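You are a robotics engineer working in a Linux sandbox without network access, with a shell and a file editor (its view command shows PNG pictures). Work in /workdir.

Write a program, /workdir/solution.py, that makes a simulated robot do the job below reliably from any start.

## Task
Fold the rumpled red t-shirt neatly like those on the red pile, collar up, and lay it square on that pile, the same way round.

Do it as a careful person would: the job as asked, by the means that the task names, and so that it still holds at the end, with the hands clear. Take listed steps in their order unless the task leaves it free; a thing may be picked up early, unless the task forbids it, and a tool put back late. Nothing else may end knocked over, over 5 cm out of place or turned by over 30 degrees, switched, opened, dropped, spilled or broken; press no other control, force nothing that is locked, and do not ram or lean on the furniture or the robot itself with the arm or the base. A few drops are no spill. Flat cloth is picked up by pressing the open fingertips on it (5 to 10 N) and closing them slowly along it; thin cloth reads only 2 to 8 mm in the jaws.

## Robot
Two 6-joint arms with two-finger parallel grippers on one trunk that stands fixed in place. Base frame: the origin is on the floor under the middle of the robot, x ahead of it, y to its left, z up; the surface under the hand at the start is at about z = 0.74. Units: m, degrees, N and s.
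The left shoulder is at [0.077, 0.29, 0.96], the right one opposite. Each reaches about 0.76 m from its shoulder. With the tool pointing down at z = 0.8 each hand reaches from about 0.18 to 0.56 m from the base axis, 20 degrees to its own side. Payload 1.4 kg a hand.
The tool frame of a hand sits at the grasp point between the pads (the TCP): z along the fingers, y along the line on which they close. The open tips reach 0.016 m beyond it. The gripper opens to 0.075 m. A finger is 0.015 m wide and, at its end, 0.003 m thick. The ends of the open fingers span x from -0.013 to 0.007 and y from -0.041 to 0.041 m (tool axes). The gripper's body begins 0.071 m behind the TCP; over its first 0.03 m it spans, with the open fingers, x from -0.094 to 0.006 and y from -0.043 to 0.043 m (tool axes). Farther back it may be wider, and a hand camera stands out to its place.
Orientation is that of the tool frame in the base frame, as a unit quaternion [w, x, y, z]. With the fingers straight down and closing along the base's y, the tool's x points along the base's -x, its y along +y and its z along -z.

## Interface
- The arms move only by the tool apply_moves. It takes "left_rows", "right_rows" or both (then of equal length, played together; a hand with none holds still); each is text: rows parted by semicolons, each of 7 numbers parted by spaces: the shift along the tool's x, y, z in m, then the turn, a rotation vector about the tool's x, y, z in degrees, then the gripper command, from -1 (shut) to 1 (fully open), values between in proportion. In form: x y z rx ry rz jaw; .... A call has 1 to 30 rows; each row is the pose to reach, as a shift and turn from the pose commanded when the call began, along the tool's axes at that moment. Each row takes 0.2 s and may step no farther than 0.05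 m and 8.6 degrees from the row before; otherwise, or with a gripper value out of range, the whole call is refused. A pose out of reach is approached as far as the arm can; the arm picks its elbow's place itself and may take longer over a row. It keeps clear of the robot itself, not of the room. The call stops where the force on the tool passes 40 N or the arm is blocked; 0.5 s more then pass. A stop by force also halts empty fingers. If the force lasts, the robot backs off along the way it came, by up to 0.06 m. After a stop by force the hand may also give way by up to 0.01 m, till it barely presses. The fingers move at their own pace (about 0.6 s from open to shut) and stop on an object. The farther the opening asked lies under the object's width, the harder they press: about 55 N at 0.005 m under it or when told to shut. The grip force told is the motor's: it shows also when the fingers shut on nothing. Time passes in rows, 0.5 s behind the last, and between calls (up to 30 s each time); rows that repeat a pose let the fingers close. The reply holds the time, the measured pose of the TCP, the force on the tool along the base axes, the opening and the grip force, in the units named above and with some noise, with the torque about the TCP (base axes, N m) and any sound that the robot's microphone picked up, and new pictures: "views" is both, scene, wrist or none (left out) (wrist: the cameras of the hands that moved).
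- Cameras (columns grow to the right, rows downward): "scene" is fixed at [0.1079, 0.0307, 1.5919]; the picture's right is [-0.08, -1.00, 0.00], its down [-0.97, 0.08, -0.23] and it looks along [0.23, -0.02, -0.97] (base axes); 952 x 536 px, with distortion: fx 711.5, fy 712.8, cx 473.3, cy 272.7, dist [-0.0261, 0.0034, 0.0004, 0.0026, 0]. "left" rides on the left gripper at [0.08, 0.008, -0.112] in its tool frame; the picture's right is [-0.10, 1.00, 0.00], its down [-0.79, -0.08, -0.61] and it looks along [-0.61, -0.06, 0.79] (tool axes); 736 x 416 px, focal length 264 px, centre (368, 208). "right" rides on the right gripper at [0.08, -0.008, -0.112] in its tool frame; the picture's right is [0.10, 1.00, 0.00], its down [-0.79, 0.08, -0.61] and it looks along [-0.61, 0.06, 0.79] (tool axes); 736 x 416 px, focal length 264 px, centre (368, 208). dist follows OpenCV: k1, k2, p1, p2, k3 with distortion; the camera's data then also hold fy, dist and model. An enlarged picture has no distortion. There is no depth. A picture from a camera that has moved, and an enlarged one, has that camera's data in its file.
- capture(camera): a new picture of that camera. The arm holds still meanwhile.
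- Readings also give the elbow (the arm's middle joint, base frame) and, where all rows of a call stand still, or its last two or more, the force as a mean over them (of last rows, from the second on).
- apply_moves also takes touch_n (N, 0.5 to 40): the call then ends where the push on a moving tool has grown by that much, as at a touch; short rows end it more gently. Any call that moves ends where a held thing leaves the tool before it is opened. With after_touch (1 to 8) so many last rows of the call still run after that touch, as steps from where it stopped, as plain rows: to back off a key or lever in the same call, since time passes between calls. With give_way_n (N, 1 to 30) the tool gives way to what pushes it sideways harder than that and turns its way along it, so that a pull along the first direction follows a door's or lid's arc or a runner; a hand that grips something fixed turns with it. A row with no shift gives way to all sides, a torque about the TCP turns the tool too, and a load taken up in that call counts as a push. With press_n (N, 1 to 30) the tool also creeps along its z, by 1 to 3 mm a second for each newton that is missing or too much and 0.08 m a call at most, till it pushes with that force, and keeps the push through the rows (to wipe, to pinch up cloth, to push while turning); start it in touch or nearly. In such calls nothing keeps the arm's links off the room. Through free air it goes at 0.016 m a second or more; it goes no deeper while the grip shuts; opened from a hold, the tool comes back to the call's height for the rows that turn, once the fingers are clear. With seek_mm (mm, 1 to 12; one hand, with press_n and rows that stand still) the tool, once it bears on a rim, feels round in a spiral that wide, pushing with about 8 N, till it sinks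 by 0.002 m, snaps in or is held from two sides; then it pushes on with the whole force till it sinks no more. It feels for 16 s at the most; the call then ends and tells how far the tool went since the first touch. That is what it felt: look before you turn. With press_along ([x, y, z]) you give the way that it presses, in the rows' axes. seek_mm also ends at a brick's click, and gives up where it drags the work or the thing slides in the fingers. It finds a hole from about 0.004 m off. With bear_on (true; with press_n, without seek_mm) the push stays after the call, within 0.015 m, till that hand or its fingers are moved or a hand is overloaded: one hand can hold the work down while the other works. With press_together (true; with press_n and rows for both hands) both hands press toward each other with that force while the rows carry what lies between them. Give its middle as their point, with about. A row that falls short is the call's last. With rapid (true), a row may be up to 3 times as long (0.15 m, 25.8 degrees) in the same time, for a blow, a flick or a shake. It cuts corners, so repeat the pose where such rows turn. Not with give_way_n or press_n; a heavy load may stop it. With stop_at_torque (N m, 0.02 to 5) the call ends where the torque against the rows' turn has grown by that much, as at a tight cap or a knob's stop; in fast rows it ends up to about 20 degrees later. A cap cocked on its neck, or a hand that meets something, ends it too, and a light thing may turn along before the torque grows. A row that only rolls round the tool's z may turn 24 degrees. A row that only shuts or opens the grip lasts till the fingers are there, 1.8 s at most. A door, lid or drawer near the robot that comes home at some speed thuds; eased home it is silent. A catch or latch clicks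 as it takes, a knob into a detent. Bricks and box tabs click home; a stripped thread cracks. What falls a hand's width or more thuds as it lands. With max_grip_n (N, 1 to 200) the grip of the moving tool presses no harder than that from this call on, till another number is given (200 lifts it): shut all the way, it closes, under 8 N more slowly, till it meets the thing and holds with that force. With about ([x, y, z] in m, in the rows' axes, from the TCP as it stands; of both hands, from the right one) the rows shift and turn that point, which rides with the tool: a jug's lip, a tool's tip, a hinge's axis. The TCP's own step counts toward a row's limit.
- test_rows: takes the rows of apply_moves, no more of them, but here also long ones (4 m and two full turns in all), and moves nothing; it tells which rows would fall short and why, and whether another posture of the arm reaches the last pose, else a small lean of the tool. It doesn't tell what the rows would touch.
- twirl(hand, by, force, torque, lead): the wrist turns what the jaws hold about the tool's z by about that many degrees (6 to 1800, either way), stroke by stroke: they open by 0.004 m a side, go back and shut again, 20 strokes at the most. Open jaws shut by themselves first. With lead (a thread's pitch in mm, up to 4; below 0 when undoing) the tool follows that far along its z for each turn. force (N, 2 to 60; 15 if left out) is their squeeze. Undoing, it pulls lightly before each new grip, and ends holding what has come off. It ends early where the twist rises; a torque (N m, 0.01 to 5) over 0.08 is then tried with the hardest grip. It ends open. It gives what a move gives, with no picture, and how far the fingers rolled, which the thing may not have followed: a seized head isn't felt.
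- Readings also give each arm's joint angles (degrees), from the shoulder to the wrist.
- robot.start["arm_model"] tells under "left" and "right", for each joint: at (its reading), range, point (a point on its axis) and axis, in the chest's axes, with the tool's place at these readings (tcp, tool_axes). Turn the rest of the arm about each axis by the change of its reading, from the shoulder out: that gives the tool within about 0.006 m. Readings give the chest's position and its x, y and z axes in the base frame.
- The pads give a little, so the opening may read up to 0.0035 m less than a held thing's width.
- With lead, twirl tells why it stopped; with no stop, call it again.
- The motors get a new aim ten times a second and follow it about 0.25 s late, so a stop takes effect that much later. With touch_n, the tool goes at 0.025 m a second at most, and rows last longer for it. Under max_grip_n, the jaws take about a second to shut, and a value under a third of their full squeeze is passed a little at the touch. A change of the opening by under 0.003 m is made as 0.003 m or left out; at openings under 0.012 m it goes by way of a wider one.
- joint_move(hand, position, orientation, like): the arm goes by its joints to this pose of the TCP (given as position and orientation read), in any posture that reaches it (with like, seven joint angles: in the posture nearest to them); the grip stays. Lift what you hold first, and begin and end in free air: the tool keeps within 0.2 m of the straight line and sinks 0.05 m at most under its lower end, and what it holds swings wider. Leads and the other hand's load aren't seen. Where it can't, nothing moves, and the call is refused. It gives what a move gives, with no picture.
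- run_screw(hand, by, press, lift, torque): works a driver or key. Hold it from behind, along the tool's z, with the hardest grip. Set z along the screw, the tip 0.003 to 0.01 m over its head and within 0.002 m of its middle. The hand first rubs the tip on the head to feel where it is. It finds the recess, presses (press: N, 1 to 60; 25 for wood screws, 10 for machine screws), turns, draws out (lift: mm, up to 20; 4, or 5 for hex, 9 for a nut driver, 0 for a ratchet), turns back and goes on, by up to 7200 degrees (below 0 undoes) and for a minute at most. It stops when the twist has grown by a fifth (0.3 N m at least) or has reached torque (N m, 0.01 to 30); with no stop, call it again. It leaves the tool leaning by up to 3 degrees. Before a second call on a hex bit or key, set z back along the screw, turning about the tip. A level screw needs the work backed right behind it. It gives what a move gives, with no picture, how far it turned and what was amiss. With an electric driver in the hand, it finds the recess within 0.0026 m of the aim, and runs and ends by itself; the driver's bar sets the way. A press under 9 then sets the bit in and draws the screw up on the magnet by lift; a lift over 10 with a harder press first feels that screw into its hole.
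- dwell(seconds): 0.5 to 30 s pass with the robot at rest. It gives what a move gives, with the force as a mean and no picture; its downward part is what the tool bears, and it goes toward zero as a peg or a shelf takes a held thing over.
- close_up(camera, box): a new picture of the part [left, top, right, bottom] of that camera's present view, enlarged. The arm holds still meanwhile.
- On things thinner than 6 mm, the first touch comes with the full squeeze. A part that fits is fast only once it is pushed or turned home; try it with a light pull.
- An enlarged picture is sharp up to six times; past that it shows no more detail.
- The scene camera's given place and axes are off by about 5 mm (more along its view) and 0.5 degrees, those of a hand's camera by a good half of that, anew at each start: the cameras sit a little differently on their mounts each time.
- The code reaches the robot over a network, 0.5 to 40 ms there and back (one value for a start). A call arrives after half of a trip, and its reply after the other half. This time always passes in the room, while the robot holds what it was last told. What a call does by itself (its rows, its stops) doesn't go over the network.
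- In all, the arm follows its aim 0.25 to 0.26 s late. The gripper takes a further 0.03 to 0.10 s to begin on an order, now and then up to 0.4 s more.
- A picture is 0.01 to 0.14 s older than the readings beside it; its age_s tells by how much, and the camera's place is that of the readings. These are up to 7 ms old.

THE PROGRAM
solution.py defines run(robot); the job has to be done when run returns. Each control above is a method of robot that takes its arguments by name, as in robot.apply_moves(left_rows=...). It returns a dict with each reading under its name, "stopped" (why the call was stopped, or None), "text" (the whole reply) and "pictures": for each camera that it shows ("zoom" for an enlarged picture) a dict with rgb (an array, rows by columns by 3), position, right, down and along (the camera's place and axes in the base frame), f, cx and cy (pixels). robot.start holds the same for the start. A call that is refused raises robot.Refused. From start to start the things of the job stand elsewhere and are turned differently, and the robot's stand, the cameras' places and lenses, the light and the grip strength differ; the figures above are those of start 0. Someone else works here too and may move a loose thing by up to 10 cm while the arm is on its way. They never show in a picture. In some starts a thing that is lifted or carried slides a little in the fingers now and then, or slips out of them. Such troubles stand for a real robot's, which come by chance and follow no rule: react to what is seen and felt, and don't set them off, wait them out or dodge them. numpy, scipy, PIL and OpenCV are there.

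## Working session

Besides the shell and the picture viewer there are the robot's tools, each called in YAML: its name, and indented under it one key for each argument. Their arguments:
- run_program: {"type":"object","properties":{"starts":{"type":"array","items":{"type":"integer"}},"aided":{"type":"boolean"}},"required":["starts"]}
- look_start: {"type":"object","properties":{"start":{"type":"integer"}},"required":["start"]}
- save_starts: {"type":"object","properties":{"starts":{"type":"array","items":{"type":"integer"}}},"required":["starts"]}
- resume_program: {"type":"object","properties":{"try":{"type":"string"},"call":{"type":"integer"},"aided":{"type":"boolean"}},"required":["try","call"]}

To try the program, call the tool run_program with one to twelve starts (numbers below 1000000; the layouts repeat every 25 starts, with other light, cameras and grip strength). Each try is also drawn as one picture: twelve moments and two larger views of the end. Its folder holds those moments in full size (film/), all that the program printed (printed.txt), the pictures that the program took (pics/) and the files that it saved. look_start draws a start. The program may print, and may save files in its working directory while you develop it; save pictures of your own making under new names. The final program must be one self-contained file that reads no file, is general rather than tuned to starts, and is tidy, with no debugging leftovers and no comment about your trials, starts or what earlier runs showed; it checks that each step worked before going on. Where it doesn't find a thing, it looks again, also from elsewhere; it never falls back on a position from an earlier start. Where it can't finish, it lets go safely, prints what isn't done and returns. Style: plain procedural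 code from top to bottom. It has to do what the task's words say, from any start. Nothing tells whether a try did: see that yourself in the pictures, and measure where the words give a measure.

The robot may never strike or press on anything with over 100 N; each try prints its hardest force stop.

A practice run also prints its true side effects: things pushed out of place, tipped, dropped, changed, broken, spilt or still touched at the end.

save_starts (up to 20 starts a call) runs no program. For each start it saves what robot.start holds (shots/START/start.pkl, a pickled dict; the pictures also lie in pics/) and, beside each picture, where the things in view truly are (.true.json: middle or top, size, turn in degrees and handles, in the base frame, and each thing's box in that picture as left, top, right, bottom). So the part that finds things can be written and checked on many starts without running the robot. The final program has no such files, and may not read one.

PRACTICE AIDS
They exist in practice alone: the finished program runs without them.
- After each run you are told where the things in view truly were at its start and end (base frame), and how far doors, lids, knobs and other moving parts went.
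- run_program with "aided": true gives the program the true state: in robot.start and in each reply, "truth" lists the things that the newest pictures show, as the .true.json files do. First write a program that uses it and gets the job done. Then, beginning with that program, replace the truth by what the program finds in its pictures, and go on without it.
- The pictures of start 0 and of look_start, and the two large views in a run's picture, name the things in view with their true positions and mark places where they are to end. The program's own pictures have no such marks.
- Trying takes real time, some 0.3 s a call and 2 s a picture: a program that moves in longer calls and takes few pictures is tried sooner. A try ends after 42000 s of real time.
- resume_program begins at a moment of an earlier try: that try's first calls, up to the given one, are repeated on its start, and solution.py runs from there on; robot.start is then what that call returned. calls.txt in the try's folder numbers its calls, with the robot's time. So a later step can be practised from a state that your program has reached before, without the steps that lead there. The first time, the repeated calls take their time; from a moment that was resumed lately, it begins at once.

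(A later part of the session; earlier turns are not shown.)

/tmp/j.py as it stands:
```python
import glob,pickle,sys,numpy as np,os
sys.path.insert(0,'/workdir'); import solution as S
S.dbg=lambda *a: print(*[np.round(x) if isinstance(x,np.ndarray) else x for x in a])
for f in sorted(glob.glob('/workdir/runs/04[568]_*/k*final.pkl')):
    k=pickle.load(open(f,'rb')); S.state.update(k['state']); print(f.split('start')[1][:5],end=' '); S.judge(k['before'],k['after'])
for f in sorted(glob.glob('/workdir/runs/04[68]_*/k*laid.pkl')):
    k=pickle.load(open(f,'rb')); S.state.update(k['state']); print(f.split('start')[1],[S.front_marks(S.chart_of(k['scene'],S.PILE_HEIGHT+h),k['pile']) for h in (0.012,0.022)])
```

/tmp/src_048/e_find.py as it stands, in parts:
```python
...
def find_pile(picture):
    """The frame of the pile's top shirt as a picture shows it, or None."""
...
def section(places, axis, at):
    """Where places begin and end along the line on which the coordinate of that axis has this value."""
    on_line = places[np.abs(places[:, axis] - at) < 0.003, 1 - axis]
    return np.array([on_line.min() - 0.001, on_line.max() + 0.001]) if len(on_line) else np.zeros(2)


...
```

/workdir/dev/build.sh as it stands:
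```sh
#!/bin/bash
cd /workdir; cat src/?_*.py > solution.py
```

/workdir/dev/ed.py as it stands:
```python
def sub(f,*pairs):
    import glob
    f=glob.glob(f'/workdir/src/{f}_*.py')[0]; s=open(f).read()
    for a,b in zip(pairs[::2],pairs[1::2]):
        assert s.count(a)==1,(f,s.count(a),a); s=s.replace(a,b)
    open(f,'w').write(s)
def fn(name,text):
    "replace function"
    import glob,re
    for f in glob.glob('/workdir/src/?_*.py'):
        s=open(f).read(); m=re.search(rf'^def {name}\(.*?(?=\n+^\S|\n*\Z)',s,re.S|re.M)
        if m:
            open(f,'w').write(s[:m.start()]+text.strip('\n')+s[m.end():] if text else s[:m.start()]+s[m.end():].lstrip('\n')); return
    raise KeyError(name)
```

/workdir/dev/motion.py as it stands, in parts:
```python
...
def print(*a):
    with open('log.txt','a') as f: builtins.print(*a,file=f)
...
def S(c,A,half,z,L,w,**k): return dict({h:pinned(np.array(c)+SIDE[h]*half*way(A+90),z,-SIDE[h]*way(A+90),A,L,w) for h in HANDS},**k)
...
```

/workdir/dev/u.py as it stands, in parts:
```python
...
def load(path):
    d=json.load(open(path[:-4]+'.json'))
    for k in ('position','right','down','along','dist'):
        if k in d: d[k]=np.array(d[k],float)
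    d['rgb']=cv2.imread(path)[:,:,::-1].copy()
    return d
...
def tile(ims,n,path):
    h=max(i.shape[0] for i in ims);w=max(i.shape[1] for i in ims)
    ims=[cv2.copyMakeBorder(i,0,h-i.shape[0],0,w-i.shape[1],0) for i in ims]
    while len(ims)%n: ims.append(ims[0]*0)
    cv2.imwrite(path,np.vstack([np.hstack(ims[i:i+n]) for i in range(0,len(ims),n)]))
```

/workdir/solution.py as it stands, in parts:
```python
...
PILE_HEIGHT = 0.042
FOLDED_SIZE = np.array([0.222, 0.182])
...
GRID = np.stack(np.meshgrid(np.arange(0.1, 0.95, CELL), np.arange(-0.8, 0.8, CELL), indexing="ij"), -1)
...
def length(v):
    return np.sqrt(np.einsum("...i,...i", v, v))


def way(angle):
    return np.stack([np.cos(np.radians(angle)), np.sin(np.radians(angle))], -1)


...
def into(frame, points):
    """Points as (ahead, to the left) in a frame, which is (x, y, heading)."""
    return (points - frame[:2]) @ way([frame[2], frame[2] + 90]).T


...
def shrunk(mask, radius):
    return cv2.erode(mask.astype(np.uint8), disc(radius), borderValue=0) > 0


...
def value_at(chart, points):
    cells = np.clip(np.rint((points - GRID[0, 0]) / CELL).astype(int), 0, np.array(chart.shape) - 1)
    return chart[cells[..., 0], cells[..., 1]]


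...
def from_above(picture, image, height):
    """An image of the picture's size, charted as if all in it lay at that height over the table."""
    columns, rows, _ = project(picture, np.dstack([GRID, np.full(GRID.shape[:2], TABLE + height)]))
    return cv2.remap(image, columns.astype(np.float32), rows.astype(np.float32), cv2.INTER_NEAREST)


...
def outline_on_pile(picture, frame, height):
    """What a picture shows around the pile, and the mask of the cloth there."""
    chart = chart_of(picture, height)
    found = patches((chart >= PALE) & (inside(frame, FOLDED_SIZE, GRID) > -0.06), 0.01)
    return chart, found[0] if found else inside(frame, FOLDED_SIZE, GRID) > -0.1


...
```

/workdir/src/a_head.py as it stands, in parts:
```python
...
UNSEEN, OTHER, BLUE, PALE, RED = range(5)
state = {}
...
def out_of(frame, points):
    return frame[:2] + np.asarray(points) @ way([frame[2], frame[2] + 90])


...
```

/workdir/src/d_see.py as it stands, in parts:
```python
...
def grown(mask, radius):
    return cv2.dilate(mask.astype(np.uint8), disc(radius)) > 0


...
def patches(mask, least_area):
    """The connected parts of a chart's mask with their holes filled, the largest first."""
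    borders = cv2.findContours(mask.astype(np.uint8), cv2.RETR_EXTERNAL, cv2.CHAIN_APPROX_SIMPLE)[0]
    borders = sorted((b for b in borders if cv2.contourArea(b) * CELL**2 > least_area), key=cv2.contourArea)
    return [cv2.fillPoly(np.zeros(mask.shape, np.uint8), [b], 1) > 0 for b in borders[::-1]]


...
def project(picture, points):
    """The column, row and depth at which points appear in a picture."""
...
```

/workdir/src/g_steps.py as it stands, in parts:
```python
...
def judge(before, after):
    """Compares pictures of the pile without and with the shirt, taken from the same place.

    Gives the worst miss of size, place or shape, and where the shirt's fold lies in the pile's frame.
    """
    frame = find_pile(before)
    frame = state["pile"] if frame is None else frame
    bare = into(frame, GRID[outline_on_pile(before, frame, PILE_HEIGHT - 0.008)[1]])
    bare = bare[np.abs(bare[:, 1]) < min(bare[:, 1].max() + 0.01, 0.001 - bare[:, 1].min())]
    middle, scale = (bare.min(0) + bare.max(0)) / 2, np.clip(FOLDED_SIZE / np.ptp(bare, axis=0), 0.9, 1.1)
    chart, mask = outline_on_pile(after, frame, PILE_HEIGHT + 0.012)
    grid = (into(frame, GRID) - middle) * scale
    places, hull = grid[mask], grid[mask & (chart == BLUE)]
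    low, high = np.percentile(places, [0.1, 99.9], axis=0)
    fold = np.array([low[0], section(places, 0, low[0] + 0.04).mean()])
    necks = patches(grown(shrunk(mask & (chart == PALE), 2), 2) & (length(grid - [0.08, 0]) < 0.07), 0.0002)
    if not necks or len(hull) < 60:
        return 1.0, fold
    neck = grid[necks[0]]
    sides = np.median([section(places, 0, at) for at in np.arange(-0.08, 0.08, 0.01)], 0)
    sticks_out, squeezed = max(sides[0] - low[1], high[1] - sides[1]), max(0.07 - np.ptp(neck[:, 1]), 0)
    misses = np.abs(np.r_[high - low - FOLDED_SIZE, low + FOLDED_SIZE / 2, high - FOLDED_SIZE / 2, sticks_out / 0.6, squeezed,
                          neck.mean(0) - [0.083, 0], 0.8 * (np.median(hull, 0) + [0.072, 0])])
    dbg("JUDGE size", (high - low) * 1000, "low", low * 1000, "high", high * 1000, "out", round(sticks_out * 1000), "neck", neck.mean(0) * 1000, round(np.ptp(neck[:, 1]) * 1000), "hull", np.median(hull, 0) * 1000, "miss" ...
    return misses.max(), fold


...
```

```bash
cd /workdir && dev/build.sh && python3 /tmp/j.py | grep JUDGE | dev/f 200; cat dev/jv.py; ls runs | tail -30
```

```text
1000/ JUDGE size [222 203] low [-114 -88] high [108 115] out 11 neck [72 -34] 73 hull [-80 -5] miss 34 [101 100]
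1001/ JUDGE size [224 207] low [-113 -95] high [111 112] out 15 neck [81 -4] 80 hull [-69 -5] miss 25 [99 98]
1005/ JUDGE size [236 192] low [-131 -101] high [105 90] out 6 neck [73 -1] 72 hull [-84 8] miss 20 [100 98]
911/k JUDGE size [228 213] low [-118 -103] high [111 110] out 8 neck [75 .] 47 hull [-65 -5] miss 31 [100 99]
913/k JUDGE size [232 197] low [-118 -92] high [114 105] out 5 neck [96 -11] 138 hull [-51 8] miss 17 [102 102]
915/k JUDGE size [225 198] low [-119 -87] high [106 111] out 12 neck [90 3] 82 hull [-69 4] miss 21 [99 98]
1100/ JUDGE size [227 198] low [-108 -96] high [119 102] out 6 neck [86 -12] 67 hull [-64 -2] miss 16 [102 101]
1122/ 1202/ JUDGE size [231 200] low [-115 -97] high [116 103] out 12 neck [94 6] 101 hull [-61 10] miss 20 [99 99]
1203/ JUDGE size [236 200] low [-119 -93] high [117 108] out 10 neck [81 -6] 80 hull [-74 -13] miss 18 [98 99]
1213/ JUDGE size [224 200] low [-116 -101] high [108 99] out 18 neck [88 16] 70 hull [-65 24] miss 31 [102 100]
1306/ JUDGE size [226 185] low [-116 -93] high [110 93] out 6 neck [81 17] 47 hull [-79 12] miss 23 [101 98]
1309/ 1312/ JUDGE size [233 179] low [-118 -92] high [115 87] out 1 neck [81 14] 79 hull [-78 6] miss 14 [100 99]
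1702/ JUDGE size [240 186] low [-117 -84] high [123 102] out 2 neck [94 -4] 113 hull [-68 19] miss 18 [101 99]
1715/ JUDGE size [225 206] low [-116 -87] high [109 119] out 4 neck [81 .] 78 hull [-80 11] miss 28 [100 100]
1715/ JUDGE size [236 194] low [-117 -93] high [119 101] out 9 neck [81 -1] 80 hull [-73 6] miss 14 [100 100]
#!/usr/bin/env python3
"""jv.py glob cols: before/after wrist pictures of the pile from above, with the judged outline"""
import sys,glob,pickle; sys.path.insert(0,'/workdir'); sys.path.insert(0,'/workdir/dev')
import numpy as np, cv2, solution as S, u
S.dbg=lambda *a: print(*[np.round(x) if isinstance(x,np.ndarray) else x for x in a])
def top(p,fr,z,n=320):
    g=np.stack(np.meshgrid((n/2-np.arange(n))*.001,(n/2-np.arange(n))*.001,indexing='ij'),-1)
    c,r,_=S.project(p,np.dstack([S.out_of(fr,g),np.full((n,n),S.TABLE+z)]))
    return cv2.remap(p['rgb'],c.astype(np.float32),r.astype(np.float32),cv2.INTER_CUBIC)[...,::-1].copy()
T=[]
for f in sorted(glob.glob(f'/workdir/runs/{sys.argv[1]}/k*_final.pkl')):
    d=pickle.load(open(f,'rb')); S.state.clear(); S.state.update(d['state']); print(f.split('/')[3],end=' ')
    S.judge(d['before'],d['after'])
    fr=S.find_pile(d['before']); fr=S.state['pile'] if fr is None else fr
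    print('   eye',S.into(fr,d['before']['position'][:2]),d['before']['position'][2])
    for p,z in ((d['before'],0.042),(d['after'],0.051)):
        im=top(p,fr,z); cv2.rectangle(im,(160-91,160-111),(160+91,160+111),(0,255,0),1); cv2.putText(im,f.split('/')[3][4:],(2,12),0,0.45,(0,0,0),1); T.append(im)
u.tile(T,int(sys.argv[2]),'/workdir/pics/a.png')
044_start700
044_start808
044_start809
044_start813
044_start901
044_start905
045_start1000
045_start1001
045_start1005
045_start911
045_start913
045_start915
046_start1100
046_start1109
046_start1122
046_start1202
046_start1203
046_start1213
047_start1306
047_start1309
047_start1312
047_start1322
047_start1702
047_start1715
048_start1306
048_start1309
048_start1312
048_start1322
048_start1702
048_start1715
```

```bash
cd /workdir && cat > /tmp/nv.py <<'E'
import sys,glob,pickle; sys.path.insert(0,'/workdir'); sys.path.insert(0,'/workdir/dev')
import numpy as np, cv2, solution as S, u
S.dbg=lambda *a: None
def top(p,img,fr,z,n=280,it=cv2.INTER_CUBIC):
    g=np.stack(np.meshgrid((n/2-np.arange(n))*.001,(n/2-np.arange(n))*.001,indexing='ij'),-1)
    c,r,_=S.project(p,np.dstack([S.out_of(fr,g),np.full((n,n),S.TABLE+z)]))
    return cv2.remap(img,c.astype(np.float32),r.astype(np.float32),it)
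T=[]
col=np.array([[0,0,0],[200,200,200],[255,0,0],[160,160,255],[0,0,200]],np.uint8)
for f in sorted(glob.glob('/workdir/runs/04[568]_*/k*final.pkl')):
    d=pickle.load(open(f,'rb')); S.state.clear(); S.state.update(d['state'])
    fr=S.find_pile(d['before']); fr=S.state['pile'] if fr is None else fr
    p=d['after']
    im=top(p,p['rgb'],fr,0.054)[...,::-1].copy(); cv2.putText(im,f.split('/')[3][4:],(2,12),0,0.45,(0,0,0),1)
    k=col[top(p,p['kinds'],fr,0.054,it=cv2.INTER_NEAREST)]
    T.append(np.vstack([im,k[:130]]))
u.tile(T,6,'/workdir/pics/a.png')
E
python3 /tmp/nv.py
```

```text
(no output)
```

View /workdir/pics/a.png

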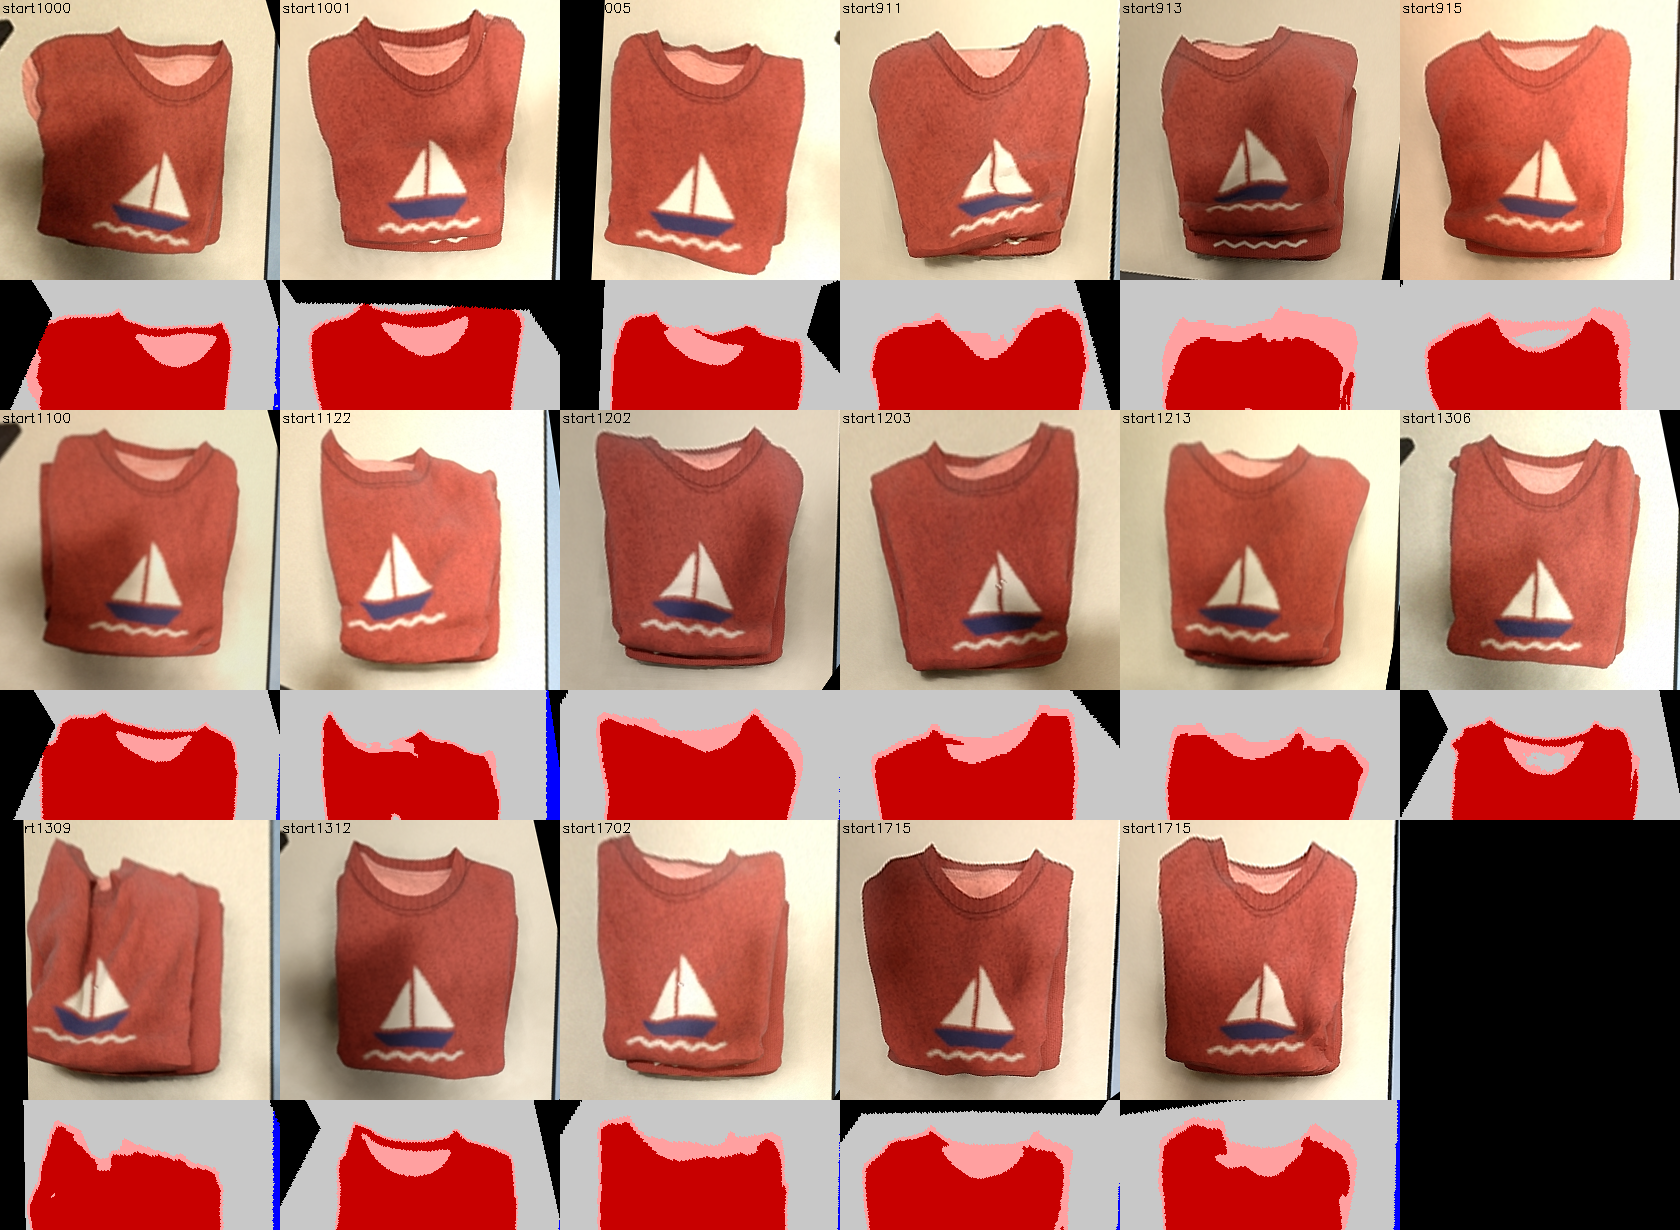

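```bash
cd /workdir && cat > /tmp/nv2.py <<'E'
import sys,glob,pickle; sys.path.insert(0,'/workdir'); sys.path.insert(0,'/workdir/dev')
import numpy as np, cv2, solution as S, u
from solution import *
S.dbg=lambda *a: None
for f in sorted(glob.glob('/workdir/runs/04[568]_*/k*final.pkl')):
    d=pickle.load(open(f,'rb')); S.state.clear(); S.state.update(d['state'])
    before,after=d['before'],d['after']
    frame = find_pile(before)
    frame = state["pile"] if frame is None else frame
    bare = into(frame, GRID[outline_on_pile(before, frame, PILE_HEIGHT - 0.008)[1]])
    bare = bare[np.abs(bare[:, 1]) < min(bare[:, 1].max() + 0.01, 0.001 - bare[:, 1].min())]
    middle, scale = (bare.min(0) + bare.max(0)) / 2, np.clip(FOLDED_SIZE / np.ptp(bare, axis=0), 0.9, 1.1)
    grid = (into(frame, GRID) - middle) * scale
    print(f.split('/')[3][4:].ljust(10),end=' ')
    for p,h in ((before,0),(after,0.012)):
      green=from_above(p,p['rgb'][...,1],PILE_HEIGHT+h)
      for k in (1.4,1.6) if h else (1.5,):
        light=grid[shrunk(green>k*np.median(green[length(grid-[0.04,0])<0.025]),1)&(length(grid-[0.1,0])<0.06)]
        if len(light)==0: print('none',end=' | '); continue
        low=np.percentile(light[:,0],1)
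        neck=light[light[:,0]<low+0.014]
        print((neck.mean(0)*1000).round(), round(np.ptp(neck[:,1])*1000), len(neck),end=' | ')
    print()
E
python3 /tmp/nv2.py
```

```text
start1000  [104.  -9.] 117 317 | [ 66. -30.] 48 150 | [ 66. -30.] 48 148 | 
start1001  [105.   2.] 119 353 | [74. -3.] 61 185 | [75. -1.] 63 196 | 
start1005  [105.  -7.] 118 331 | [ 68. -10.] 59 192 | [ 68. -10.] 59 188 | 
start911   [105.  -2.] 119 345 | [76. -6.] 49 162 | [76. -6.] 49 161 | 
start913   [103.   0.] 120 315 | [ 78. -32.] 59 153 | [93. -9.] 118 248 | 
start915   [102.  -4.] 119 345 | [79.  3.] 63 193 | [80.  2.] 63 200 | 
start1100  [105.  -8.] 119 320 | [ 83. -14.] 58 172 | [ 84. -15.] 56 167 | 
start1122  [104.  -1.] 118 270 | [104.  11.] 118 191 | [105.   7.] 118 187 | 
start1202  [103.  -1.] 119 352 | [89. -7.] 61 119 | [89. -7.] 59 111 | 
start1203  [103.   2.] 118 341 | [77. -2.] 64 150 | [77. -3.] 64 142 | 
start1213  [103.   2.] 119 327 | [ 75. -29.] 84 139 | [87. -1.] 103 229 | 
start1306  [107.  -2.] 119 331 | [69. -0.] 55 180 | [69. -0.] 55 177 | 
start1309  [103.  -3.] 119 301 | [94. -7.] 110 170 | [95. -9.] 112 181 | 
start1312  [107.  -5.] 119 340 | [77. 10.] 66 210 | [77. 10.] 66 202 | 
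start1702  [104.   0.] 119 340 | [92. 21.] 69 125 | [92. 23.] 67 103 | 
start1715  [103.  -3.] 120 326 | [ 71. -12.] 82 224 | [72. -4.] 79 194 | 
start1715  [102.  -5.] 118 333 | [77. -4.] 58 153 | [77. -4.] 58 133 | 
```

```bash
cd /workdir && cat > /tmp/nv2.py <<'E'
import sys,glob,pickle; sys.path.insert(0,'/workdir'); sys.path.insert(0,'/workdir/dev')
import numpy as np, cv2, solution as S, u
from solution import *
S.dbg=lambda *a: None
for f in sorted(glob.glob('/workdir/runs/04[568]_*/k*final.pkl')):
    d=pickle.load(open(f,'rb')); S.state.clear(); S.state.update(d['state'])
    before,after=d['before'],d['after']
    frame = find_pile(before)
    frame = state["pile"] if frame is None else frame
    bare = into(frame, GRID[outline_on_pile(before, frame, PILE_HEIGHT - 0.008)[1]])
    bare = bare[np.abs(bare[:, 1]) < min(bare[:, 1].max() + 0.01, 0.001 - bare[:, 1].min())]
    middle, scale = (bare.min(0) + bare.max(0)) / 2, np.clip(FOLDED_SIZE / np.ptp(bare, axis=0), 0.9, 1.1)
    grid = (into(frame, GRID) - middle) * scale
    print(f.split('/')[3][4:].ljust(10),end=' ')
    green=from_above(after,cv2.blur(after['rgb'][...,1],(3,3)),PILE_HEIGHT+0.012)
    for k in (1.3,1.45,1.6):
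        rims=grid[(green>k*value_at(green,GRID-0.007*way(frame[2]))+5)&(length(grid-[0.095,0])<0.055)]
        if len(rims)==0: print('none',end=' | '); continue
        neck=rims[rims[:,0]<np.percentile(rims[:,0],2)+0.012]
        print((np.median(neck,0)*1000).round(), round(np.ptp(neck[:,1])*1000), len(neck),end=' | ')
    print()
E
python3 /tmp/nv2.py
```

```text
start1000  [ 59. -27.] 36 51 | [ 59. -25.] 34 48 | [ 59. -25.] 34 46 | 
start1001  [68. -1.] 57 96 | [68. -1.] 51 79 | [68. -3.] 51 61 | 
start1005  [61. -9.] 57 92 | [ 61. -10.] 57 82 | [ 61. -10.] 55 62 | 
start911   [68. -5.] 42 66 | [68. -4.] 42 59 | [69. -4.] 42 44 | 
start913   [91. 33.] 44 74 | [91. 33.] 42 58 | [90. 33.] 40 49 | 
start915   [73.  1.] 55 91 | [73.  3.] 53 67 | [73.  7.] 53 47 | 
start1100  [ 77. -16.] 50 76 | [ 77. -17.] 50 66 | [ 77. -16.] 52 53 | 
start1122  [99. 22.] 109 90 | [99. 25.] 109 70 | [99. 28.] 109 46 | 
start1202  [84. -4.] 51 83 | [84. -4.] 49 65 | [84. -4.] 45 51 | 
start1203  [72.  2.] 64 100 | [73.  2.] 64 79 | [73.  2.] 62 55 | 
start1213  [82. 13.] 56 91 | [81. 15.] 52 73 | [81. 15.] 48 58 | 
start1306  [62. -1.] 49 79 | [62.  1.] 49 66 | [62. -1.] 47 47 | 
start1309  [81. 36.] 105 30 | [85. 36.] 105 22 | [86. 46.] 105 15 | 
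start1312  [70. 11.] 60 95 | [70. 13.] 58 78 | [70. 13.] 58 61 | 
start1702  [88. 24.] 55 88 | [87. 22.] 52 60 | [87. 25.] 50 40 | 
start1715  [67.  3.] 68 93 | [67.  3.] 58 89 | [67.  3.] 58 78 | 
start1715  [71. -5.] 54 80 | [71. -7.] 52 62 | [71. -5.] 44 39 | 
```

```bash
cd /workdir && python3 - <<'E'
import sys; sys.path.insert(0,'dev')
from ed import *
sub('g','''    necks = patches(grown(shrunk(mask & (chart == PALE), 2), 2) & (length(grid - [0.08, 0]) < 0.07), 0.0002)
    if not necks or len(hull) < 60:
        return 1.0, fold
    neck = grid[necks[0]]
    sides = np.median([section(places, 0, at) for at in np.arange(-0.08, 0.08, 0.01)], 0)
    sticks_out, squeezed = max(sides[0] - low[1], high[1] - sides[1]), max(0.07 - np.ptp(neck[:, 1]), 0)
    misses = np.abs(np.r_[high - low - FOLDED_SIZE, low + FOLDED_SIZE / 2, high - FOLDED_SIZE / 2, sticks_out / 0.6, squeezed,
                          neck.mean(0) - [0.083, 0], 0.8 * (np.median(hull, 0) + [0.072, 0])])
''','''    light = from_above(after, cv2.blur(after["rgb"][..., 1], (3, 3)), PILE_HEIGHT + 0.012)
    neckline = grid[(light > 1.4 * value_at(light, GRID - 0.007 * way(frame[2])) + 5) & (length(grid - [0.095, 0]) < 0.055)]
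    if len(neckline) < 20 or len(hull) < 60:
        return 1.0, fold
    neck = np.median(neckline[neckline[:, 0] < np.percentile(neckline[:, 0], 2) + 0.012], 0)
    sides = np.median([section(places, 0, at) for at in np.arange(-0.08, 0.08, 0.01)], 0)
    sticks_out = max(sides[0] - low[1], high[1] - sides[1])
    misses = np.abs(np.r_[high - low - FOLDED_SIZE, low + FOLDED_SIZE / 2, high - FOLDED_SIZE / 2, sticks_out / 0.6,
                          neck - (low + high) / 2 - [0.075, 0], 0.8 * (np.median(hull, 0) + [0.072, 0])])
''','''"neck", neck.mean(0) * 1000, round(np.ptp(neck[:, 1]) * 1000), "hull"''','''"neck", neck * 1000, "hull"''')
E
dev/build.sh && python3 /tmp/j.py | grep JUDGE | dev/f 200
```

```text
1000/ JUDGE size [222 203] low [-114 -88] high [108 115] out 11 neck [59 -25] hull [-80 -5] miss 38 [101 100]
1001/ JUDGE size [224 207] low [-113 -95] high [111 112] out 15 neck [68 -1] hull [-69 -5] miss 25 [99 98]
1005/ JUDGE size [236 192] low [-131 -101] high [105 90] out 6 neck [61 -9] hull [-84 8] miss 20 [100 98]
911/k JUDGE size [228 213] low [-118 -103] high [111 110] out 8 neck [68 -4] hull [-65 -5] miss 31 [100 99]
913/k JUDGE size [232 197] low [-118 -92] high [114 105] out 5 neck [91 33] hull [-51 8] miss 26 [102 102]
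915/k JUDGE size [225 198] low [-119 -87] high [106 111] out 12 neck [73 3] hull [-69 4] miss 21 [99 98]
1100/ JUDGE size [227 198] low [-108 -96] high [119 102] out 6 neck [77 -16] hull [-64 -2] miss 19 [102 101]
1122/ JUDGE size [248 190] low [-116 -85] high [132 105] out 7 neck [99 23] hull [-54 26] miss 26 [109 107]
1202/ JUDGE size [231 200] low [-115 -97] high [116 103] out 12 neck [84 -4] hull [-61 10] miss 20 [99 99]
1203/ JUDGE size [236 200] low [-119 -93] high [117 108] out 10 neck [72 2] hull [-74 -13] miss 18 [98 99]
1213/ JUDGE size [224 200] low [-116 -101] high [108 99] out 18 neck [81 15] hull [-65 24] miss 31 [102 100]
1306/ JUDGE size [226 185] low [-116 -93] high [110 93] out 6 neck [62 1] hull [-79 12] miss 10 [101 98]
1309/ JUDGE size [236 200] low [-115 -85] high [121 115] out 2 neck [85 38] hull [-61 57] miss 46 [102 103]
1312/ JUDGE size [233 179] low [-118 -92] high [115 87] out 1 neck [70 13] hull [-78 6] miss 15 [100 99]
1702/ JUDGE size [240 186] low [-117 -84] high [123 102] out 2 neck [88 24] hull [-68 19] miss 18 [101 99]
1715/ JUDGE size [225 206] low [-116 -87] high [109 119] out 4 neck [67 3] hull [-80 11] miss 28 [100 100]
1715/ JUDGE size [236 194] low [-117 -93] high [119 101] out 9 neck [71 -6] hull [-73 6] miss 14 [100 100]
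```

run_program:
  starts: [2014,2019,2022,2008,2020,2013]

```text
start 2014: the program ran to its end; ended at 575 s after 329 calls; force stops 0; side effects: none; picture: runs/049_start2014/film.png
truly, at the start (base frame, m): red t-shirt middle [0.464, 0.276, 0.762], its own corners (two of the hem, then the upper outer ends) [[0.437, 0.227, 0.743], [0.463, 0.283, 0.742], [0.527, 0.246, 0.741], [0.359, 0.342, 0.741]], the middle of its top edge [0.479, 0.332, 0.742], 22% lying open; folded red t-shirt middle [0.658, 0.026, 0.771], turned -44.0 degrees; folded red t-shirt middle [0.671, 0.028, 0.75], turned -46.0 degrees
truly, at the end (base frame, m): red t-shirt middle [0.579, 0.376, 0.76], its own corners (two of the hem, then the upper outer ends) [[0.532, 0.489, 0.756], [0.55, 0.278, 0.78], [0.603, 0.231, 0.741], [0.537, 0.518, 0.741]], the middle of its top edge [0.608, 0.357, 0.743], 27% lying open
truly, parts that move: flat card box inner wall turns from 90 (shut) to 0 (open) degrees: -0 at the start, -0 to -0 on the way, -0 at the end; flat card box wall top turns from 90 (shut) to 0 (open) degrees: -0 at the start, -0 to -0 on the way, -0 at the end; flat card box front wall turns from 90 (shut) to 0 (open) degrees: -0 at the start, -0 to -0 on the way, -0 at the end; flat card box right front ear turns from 90 (shut) to 0 (open) degrees: -0 at the start, -0 to -0 on the way, -0 at the end; flat card box left front ear turns from 90 (shut) to 0 (open) degrees: -0 at the start, -0 to -0 on the way, -0 at the end
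Not done: the shirt lies out of the hands' reach.

start 2019: the program ran to its end; ended at 96 s after 63 calls; force stops 0; side effects: none; picture: runs/049_start2019/film.png
truly, at the start (base frame, m): red t-shirt middle [0.498, 0.231, 0.762], its own corners (two of the hem, then the upper outer ends) [[0.47, 0.182, 0.743], [0.497, 0.238, 0.742], [0.561, 0.2, 0.741], [0.394, 0.298, 0.742]], the middle of its top edge [0.514, 0.286, 0.742], 22% lying open; folded red t-shirt middle [0.658, 0.026, 0.771], turned -44.0 degrees
truly, at the end (base frame, m): red t-shirt middle [0.626, 0.358, 0.758], its own corners (two of the hem, then the upper outer ends) [[0.592, 0.535, 0.743], [0.598, 0.505, 0.772], [0.683, 0.281, 0.797], [0.642, 0.405, 0.741]], the middle of its top edge [0.595, 0.213, 0.742], 29% lying open
Not done: the shirt lies out of the hands' reach.

start 2022: the program ran to its end; ended at 597 s after 365 calls; force stops 0; side effects: none; picture: runs/049_start2022/film.png
truly, at the start (base frame, m): red t-shirt middle [0.375, 0.265, 0.762], its own corners (two of the hem, then the upper outer ends) [[0.354, 0.214, 0.743], [0.374, 0.272, 0.742], [0.441, 0.243, 0.741], [0.264, 0.319, 0.741]], the middle of its top edge [0.384, 0.322, 0.742], 22% lying open; folded red t-shirt middle [0.587, 0.026, 0.771], turned -44.0 degrees; folded red t-shirt middle [0.6, 0.028, 0.75], turned -46.0 degrees
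truly, at the end (base frame, m): red t-shirt middle [0.45, 0.266, 0.749], its own corners (two of the hem, then the upper outer ends) [[0.247, 0.402, 0.742], [0.245, 0.112, 0.75], [0.542, 0.147, 0.751], [0.535, 0.478, 0.741]], the middle of its top edge [0.592, 0.244, 0.742], 76% lying open
truly, parts that move: flat card box inner wall turns from 90 (shut) to 0 (open) degrees: -0 at the start, -0 to -0 on the way, -0 at the end; flat card box wall top turns from 90 (shut) to 0 (open) degrees: -0 at the start, -0 to -0 on the way, -0 at the end; flat card box front wall turns from 90 (shut) to 0 (open) degrees: -0 at the start, -0 to -0 on the way, -0 at the end; flat card box left front ear turns from 90 (shut) to 0 (open) degrees: -0 at the start, -0 to -0 on the way, -0 at the end
Not done: time.

start 2008: the program ran to its end; ended at 166 s after 105 calls; force stops 0; side effects: none; picture: runs/049_start2008/film.png
truly, at the start (base frame, m): red t-shirt middle [0.408, -0.215, 0.762], its own corners (two of the hem, then the upper outer ends) [[0.353, -0.227, 0.743], [0.413, -0.211, 0.742], [0.426, -0.283, 0.741], [0.389, -0.094, 0.741]], the middle of its top edge [0.46, -0.191, 0.742], 22% lying open; folded red t-shirt middle [0.433, -0.497, 0.771], turned -89.0 degrees; folded red t-shirt middle [0.444, -0.504, 0.75], turned -91.0 degrees
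truly, at the end (base frame, m): red t-shirt middle [0.431, -0.481, 0.795], its own corners (two of the hem, then the upper outer ends) [[0.53, -0.466, 0.791], [0.539, -0.507, 0.793], [0.441, -0.411, 0.8], [0.474, -0.535, 0.797]], the middle of its top edge [0.541, -0.471, 0.791], 25% lying open; bolt pack middle [0.33, -0.747, 0.748], turned -83.0 degrees; folded red t-shirt middle [0.443, -0.488, 0.771], turned -93.0 degrees; fuse pack middle [0.405, -0.747, 0.748], turned -95.0 degrees; folded red t-shirt middle [0.455, -0.496, 0.75], turned -92.0 degrees; flat card box right front ear middle [0.291, -0.92, 0.741], turned to -0.0 degrees (shut 90.0, open 0.0); balancer pack middle [0.485, -0.747, 0.749], turned -86.0 degrees; flat card box inner wall middle [0.41, -0.857, 0.741], turned to -0.0 degrees (shut 90.0, open 0.0)
truly, parts that move: flat card box right front ear turns from 90 (shut) to 0 (open) degrees: -0 at the start, -0 to -0 on the way, -0 at the end; flat card box inner wall turns from 90 (shut) to 0 (open) degrees: -0 at the start, -0 to -0 on the way, -0 at the end; flat card box wall top turns from 90 (shut) to 0 (open) degrees: -0 at the start, -0 to -0 on the way, -0 at the end; flat card box front wall turns from 90 (shut) to 0 (open) degrees: -0 at the start, -0 to -0 on the way, -0 at the end
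Done: the shirt lies folded on the pile.

start 2020: the program ran to its end; ended at 607 s after 386 calls; force stops 0; side effects: none; picture: runs/049_start2020/film.png
truly, at the start (base frame, m): red t-shirt middle [0.385, -0.122, 0.762], its own corners (two of the hem, then the upper outer ends) [[0.329, -0.129, 0.743], [0.39, -0.118, 0.742], [0.397, -0.191, 0.741], [0.377, 0.001, 0.742]], the middle of its top edge [0.439, -0.103, 0.742], 22% lying open; folded red t-shirt middle [0.433, -0.397, 0.771], turned -89.0 degrees; folded red t-shirt middle [0.444, -0.404, 0.75], turned -91.0 degrees; bolt pack middle [0.33, -0.647, 0.748], turned -83.0 degrees
truly, at the end (base frame, m): red t-shirt middle [0.57, -0.053, 0.746], its own corners (two of the hem, then the upper outer ends) [[0.601, 0.215, 0.742], [0.547, 0.091, 0.754], [0.563, -0.253, 0.749], [0.352, -0.018, 0.748]], the middle of its top edge [0.512, -0.223, 0.742], 64% lying open; bolt pack middle [0.33, -0.647, 0.748], turned -83.0 degrees; fuse pack middle [0.405, -0.647, 0.748], turned -95.0 degrees; flat card box right front ear middle [0.291, -0.82, 0.741], turned to -0.0 degrees (shut 90.0, open 0.0); folded red t-shirt middle [0.421, -0.404, 0.771], turned -94.0 degrees; folded red t-shirt middle [0.433, -0.409, 0.75], turned -96.0 degrees; flat card box inner wall middle [0.41, -0.757, 0.741], turned to -0.0 degrees (shut 90.0, open 0.0); balancer pack middle [0.485, -0.647, 0.749], turned -86.0 degrees; flat card box wall top middle [0.41, -0.788, 0.741], turned to -0.0 degrees (shut 90.0, open 0.0); flat card box front wall middle [0.41, -0.819, 0.741], turned to -0.0 degrees (shut 90.0, open 0.0); flat card box right side middle [0.291, -0.92, 0.741], turned to -0.0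 degrees (shut 90.0, open 0.0)
truly, parts that move: flat card box inner wall turns from 90 (shut) to 0 (open) degrees: -0 at the start, -0 to -0 on the way, -0 at the end; flat card box wall top turns from 90 (shut) to 0 (open) degrees: -0 at the start, -0 to -0 on the way, -0 at the end; flat card box front wall turns from 90 (shut) to 0 (open) degrees: -0 at the start, -0 to -0 on the way, -0 at the end; flat card box right front ear turns from 90 (shut) to 0 (open) degrees: -0 at the start, -0 to -0 on the way, -0 at the end; flat card box right side turns from 90 (shut) to 0 (open) degrees: -0 at the start, -0 to -0 on the way, -0 at the end
Not done: time.

start 2013: the program ran to its end; ended at 409 s after 273 calls; force stops 0; side effects: none; picture: runs/049_start2013/film.png
truly, at the start (base frame, m): red t-shirt middle [0.331, 0.148, 0.762], its own corners (two of the hem, then the upper outer ends) [[0.281, 0.123, 0.743], [0.335, 0.154, 0.742], [0.366, 0.087, 0.741], [0.284, 0.261, 0.742]], the middle of its top edge [0.376, 0.184, 0.742], 22% lying open; folded red t-shirt middle [0.333, -0.197, 0.771], turned -89.0 degrees; folded red t-shirt middle [0.344, -0.204, 0.75], turned -91.0 degrees
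truly, at the end (base frame, m): red t-shirt middle [0.326, -0.184, 0.796], its own corners (two of the hem, then the upper outer ends) [[0.439, -0.125, 0.793], [0.422, -0.224, 0.788], [0.373, -0.129, 0.807], [0.377, -0.211, 0.791]], the middle of its top edge [0.429, -0.185, 0.79], 26% lying open; flat card box right front ear middle [0.191, -0.62, 0.741], turned to -0.0 degrees (shut 90.0, open 0.0); flat card box right side middle [0.191, -0.72, 0.741], turned to -0.0 degrees (shut 90.0, open 0.0); bolt pack middle [0.23, -0.447, 0.748], turned -83.0 degrees; flat card box wall top middle [0.31, -0.588, 0.741], turned to -0.0 degrees (shut 90.0, open 0.0); flat card box front wall middle [0.31, -0.619, 0.741], turned to -0.0 degrees (shut 90.0, open 0.0); flat card box inner wall middle [0.31, -0.557, 0.741], turned to -0.0 degrees (shut 90.0, open 0.0); fuse pack middle [0.305, -0.447, 0.748], turned -95.0 degrees; flat card box middle [0.31, -0.72, 0.741], turned -180.0 degrees; flat card box right back ear middle [0.191, -0.82, 0.741], turned to 0.0 degrees (shut 90.0, open 0.0); balancer pack middle [0.385, -0.447, 0.749], turned -86.0 degrees; flat card box back wall middle [0.31, -0.822, 0.741], turned to -0.0 degrees (shut 90.0, open 0.0); flat card box left front ear middle [0.429, -0.62, 0.741], turned to -0.0 degrees (shut 90.0, open 0.0); flat card box left side middle [0.429, -0.72, 0.741], turned to -0.0 degrees (shut 90.0, open 0.0); flat card box right lid wing middle [0.202, -0.922, 0.741], turned to 0.0 degrees (shut 90.0, open 0.0); flat card box lid middle [0.31, -0.919, 0.741], turned to -0.0 degrees (shut 90.0, open 0.0)
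truly, parts that move: flat card box inner wall turns from 90 (shut) to 0 (open) degrees: -0 at the start, -0 to -0 on the way, -0 at the end; flat card box left front ear turns from 90 (shut) to 0 (open) degrees: -0 at the start, -0 to -0 on the way, -0 at the end; flat card box left side turns from 90 (shut) to 0 (open) degrees: -0 at the start, -0 to -0 on the way, -0 at the end; flat card box right front ear turns from 90 (shut) to 0 (open) degrees: -0 at the start, -0 to -0 on the way, -0 at the end; flat card box right side turns from 90 (shut) to 0 (open) degrees: -0 at the start, -0 to -0 on the way, -0 at the end; flat card box wall top turns from 90 (shut) to 0 (open) degrees: -0 at the start, -0 to -0 on the way, -0 at the end; flat card box front wall turns from 90 (shut) to 0 (open) degrees: -0 at the start, -0 to -0 on the way, -0 at the end; flat card box right back ear turns from 90 (shut) to 0 (open) degrees: 0 at the start, 0 to 0 on the way, 0 at the end
Done: the shirt lies folded on the pile.
```

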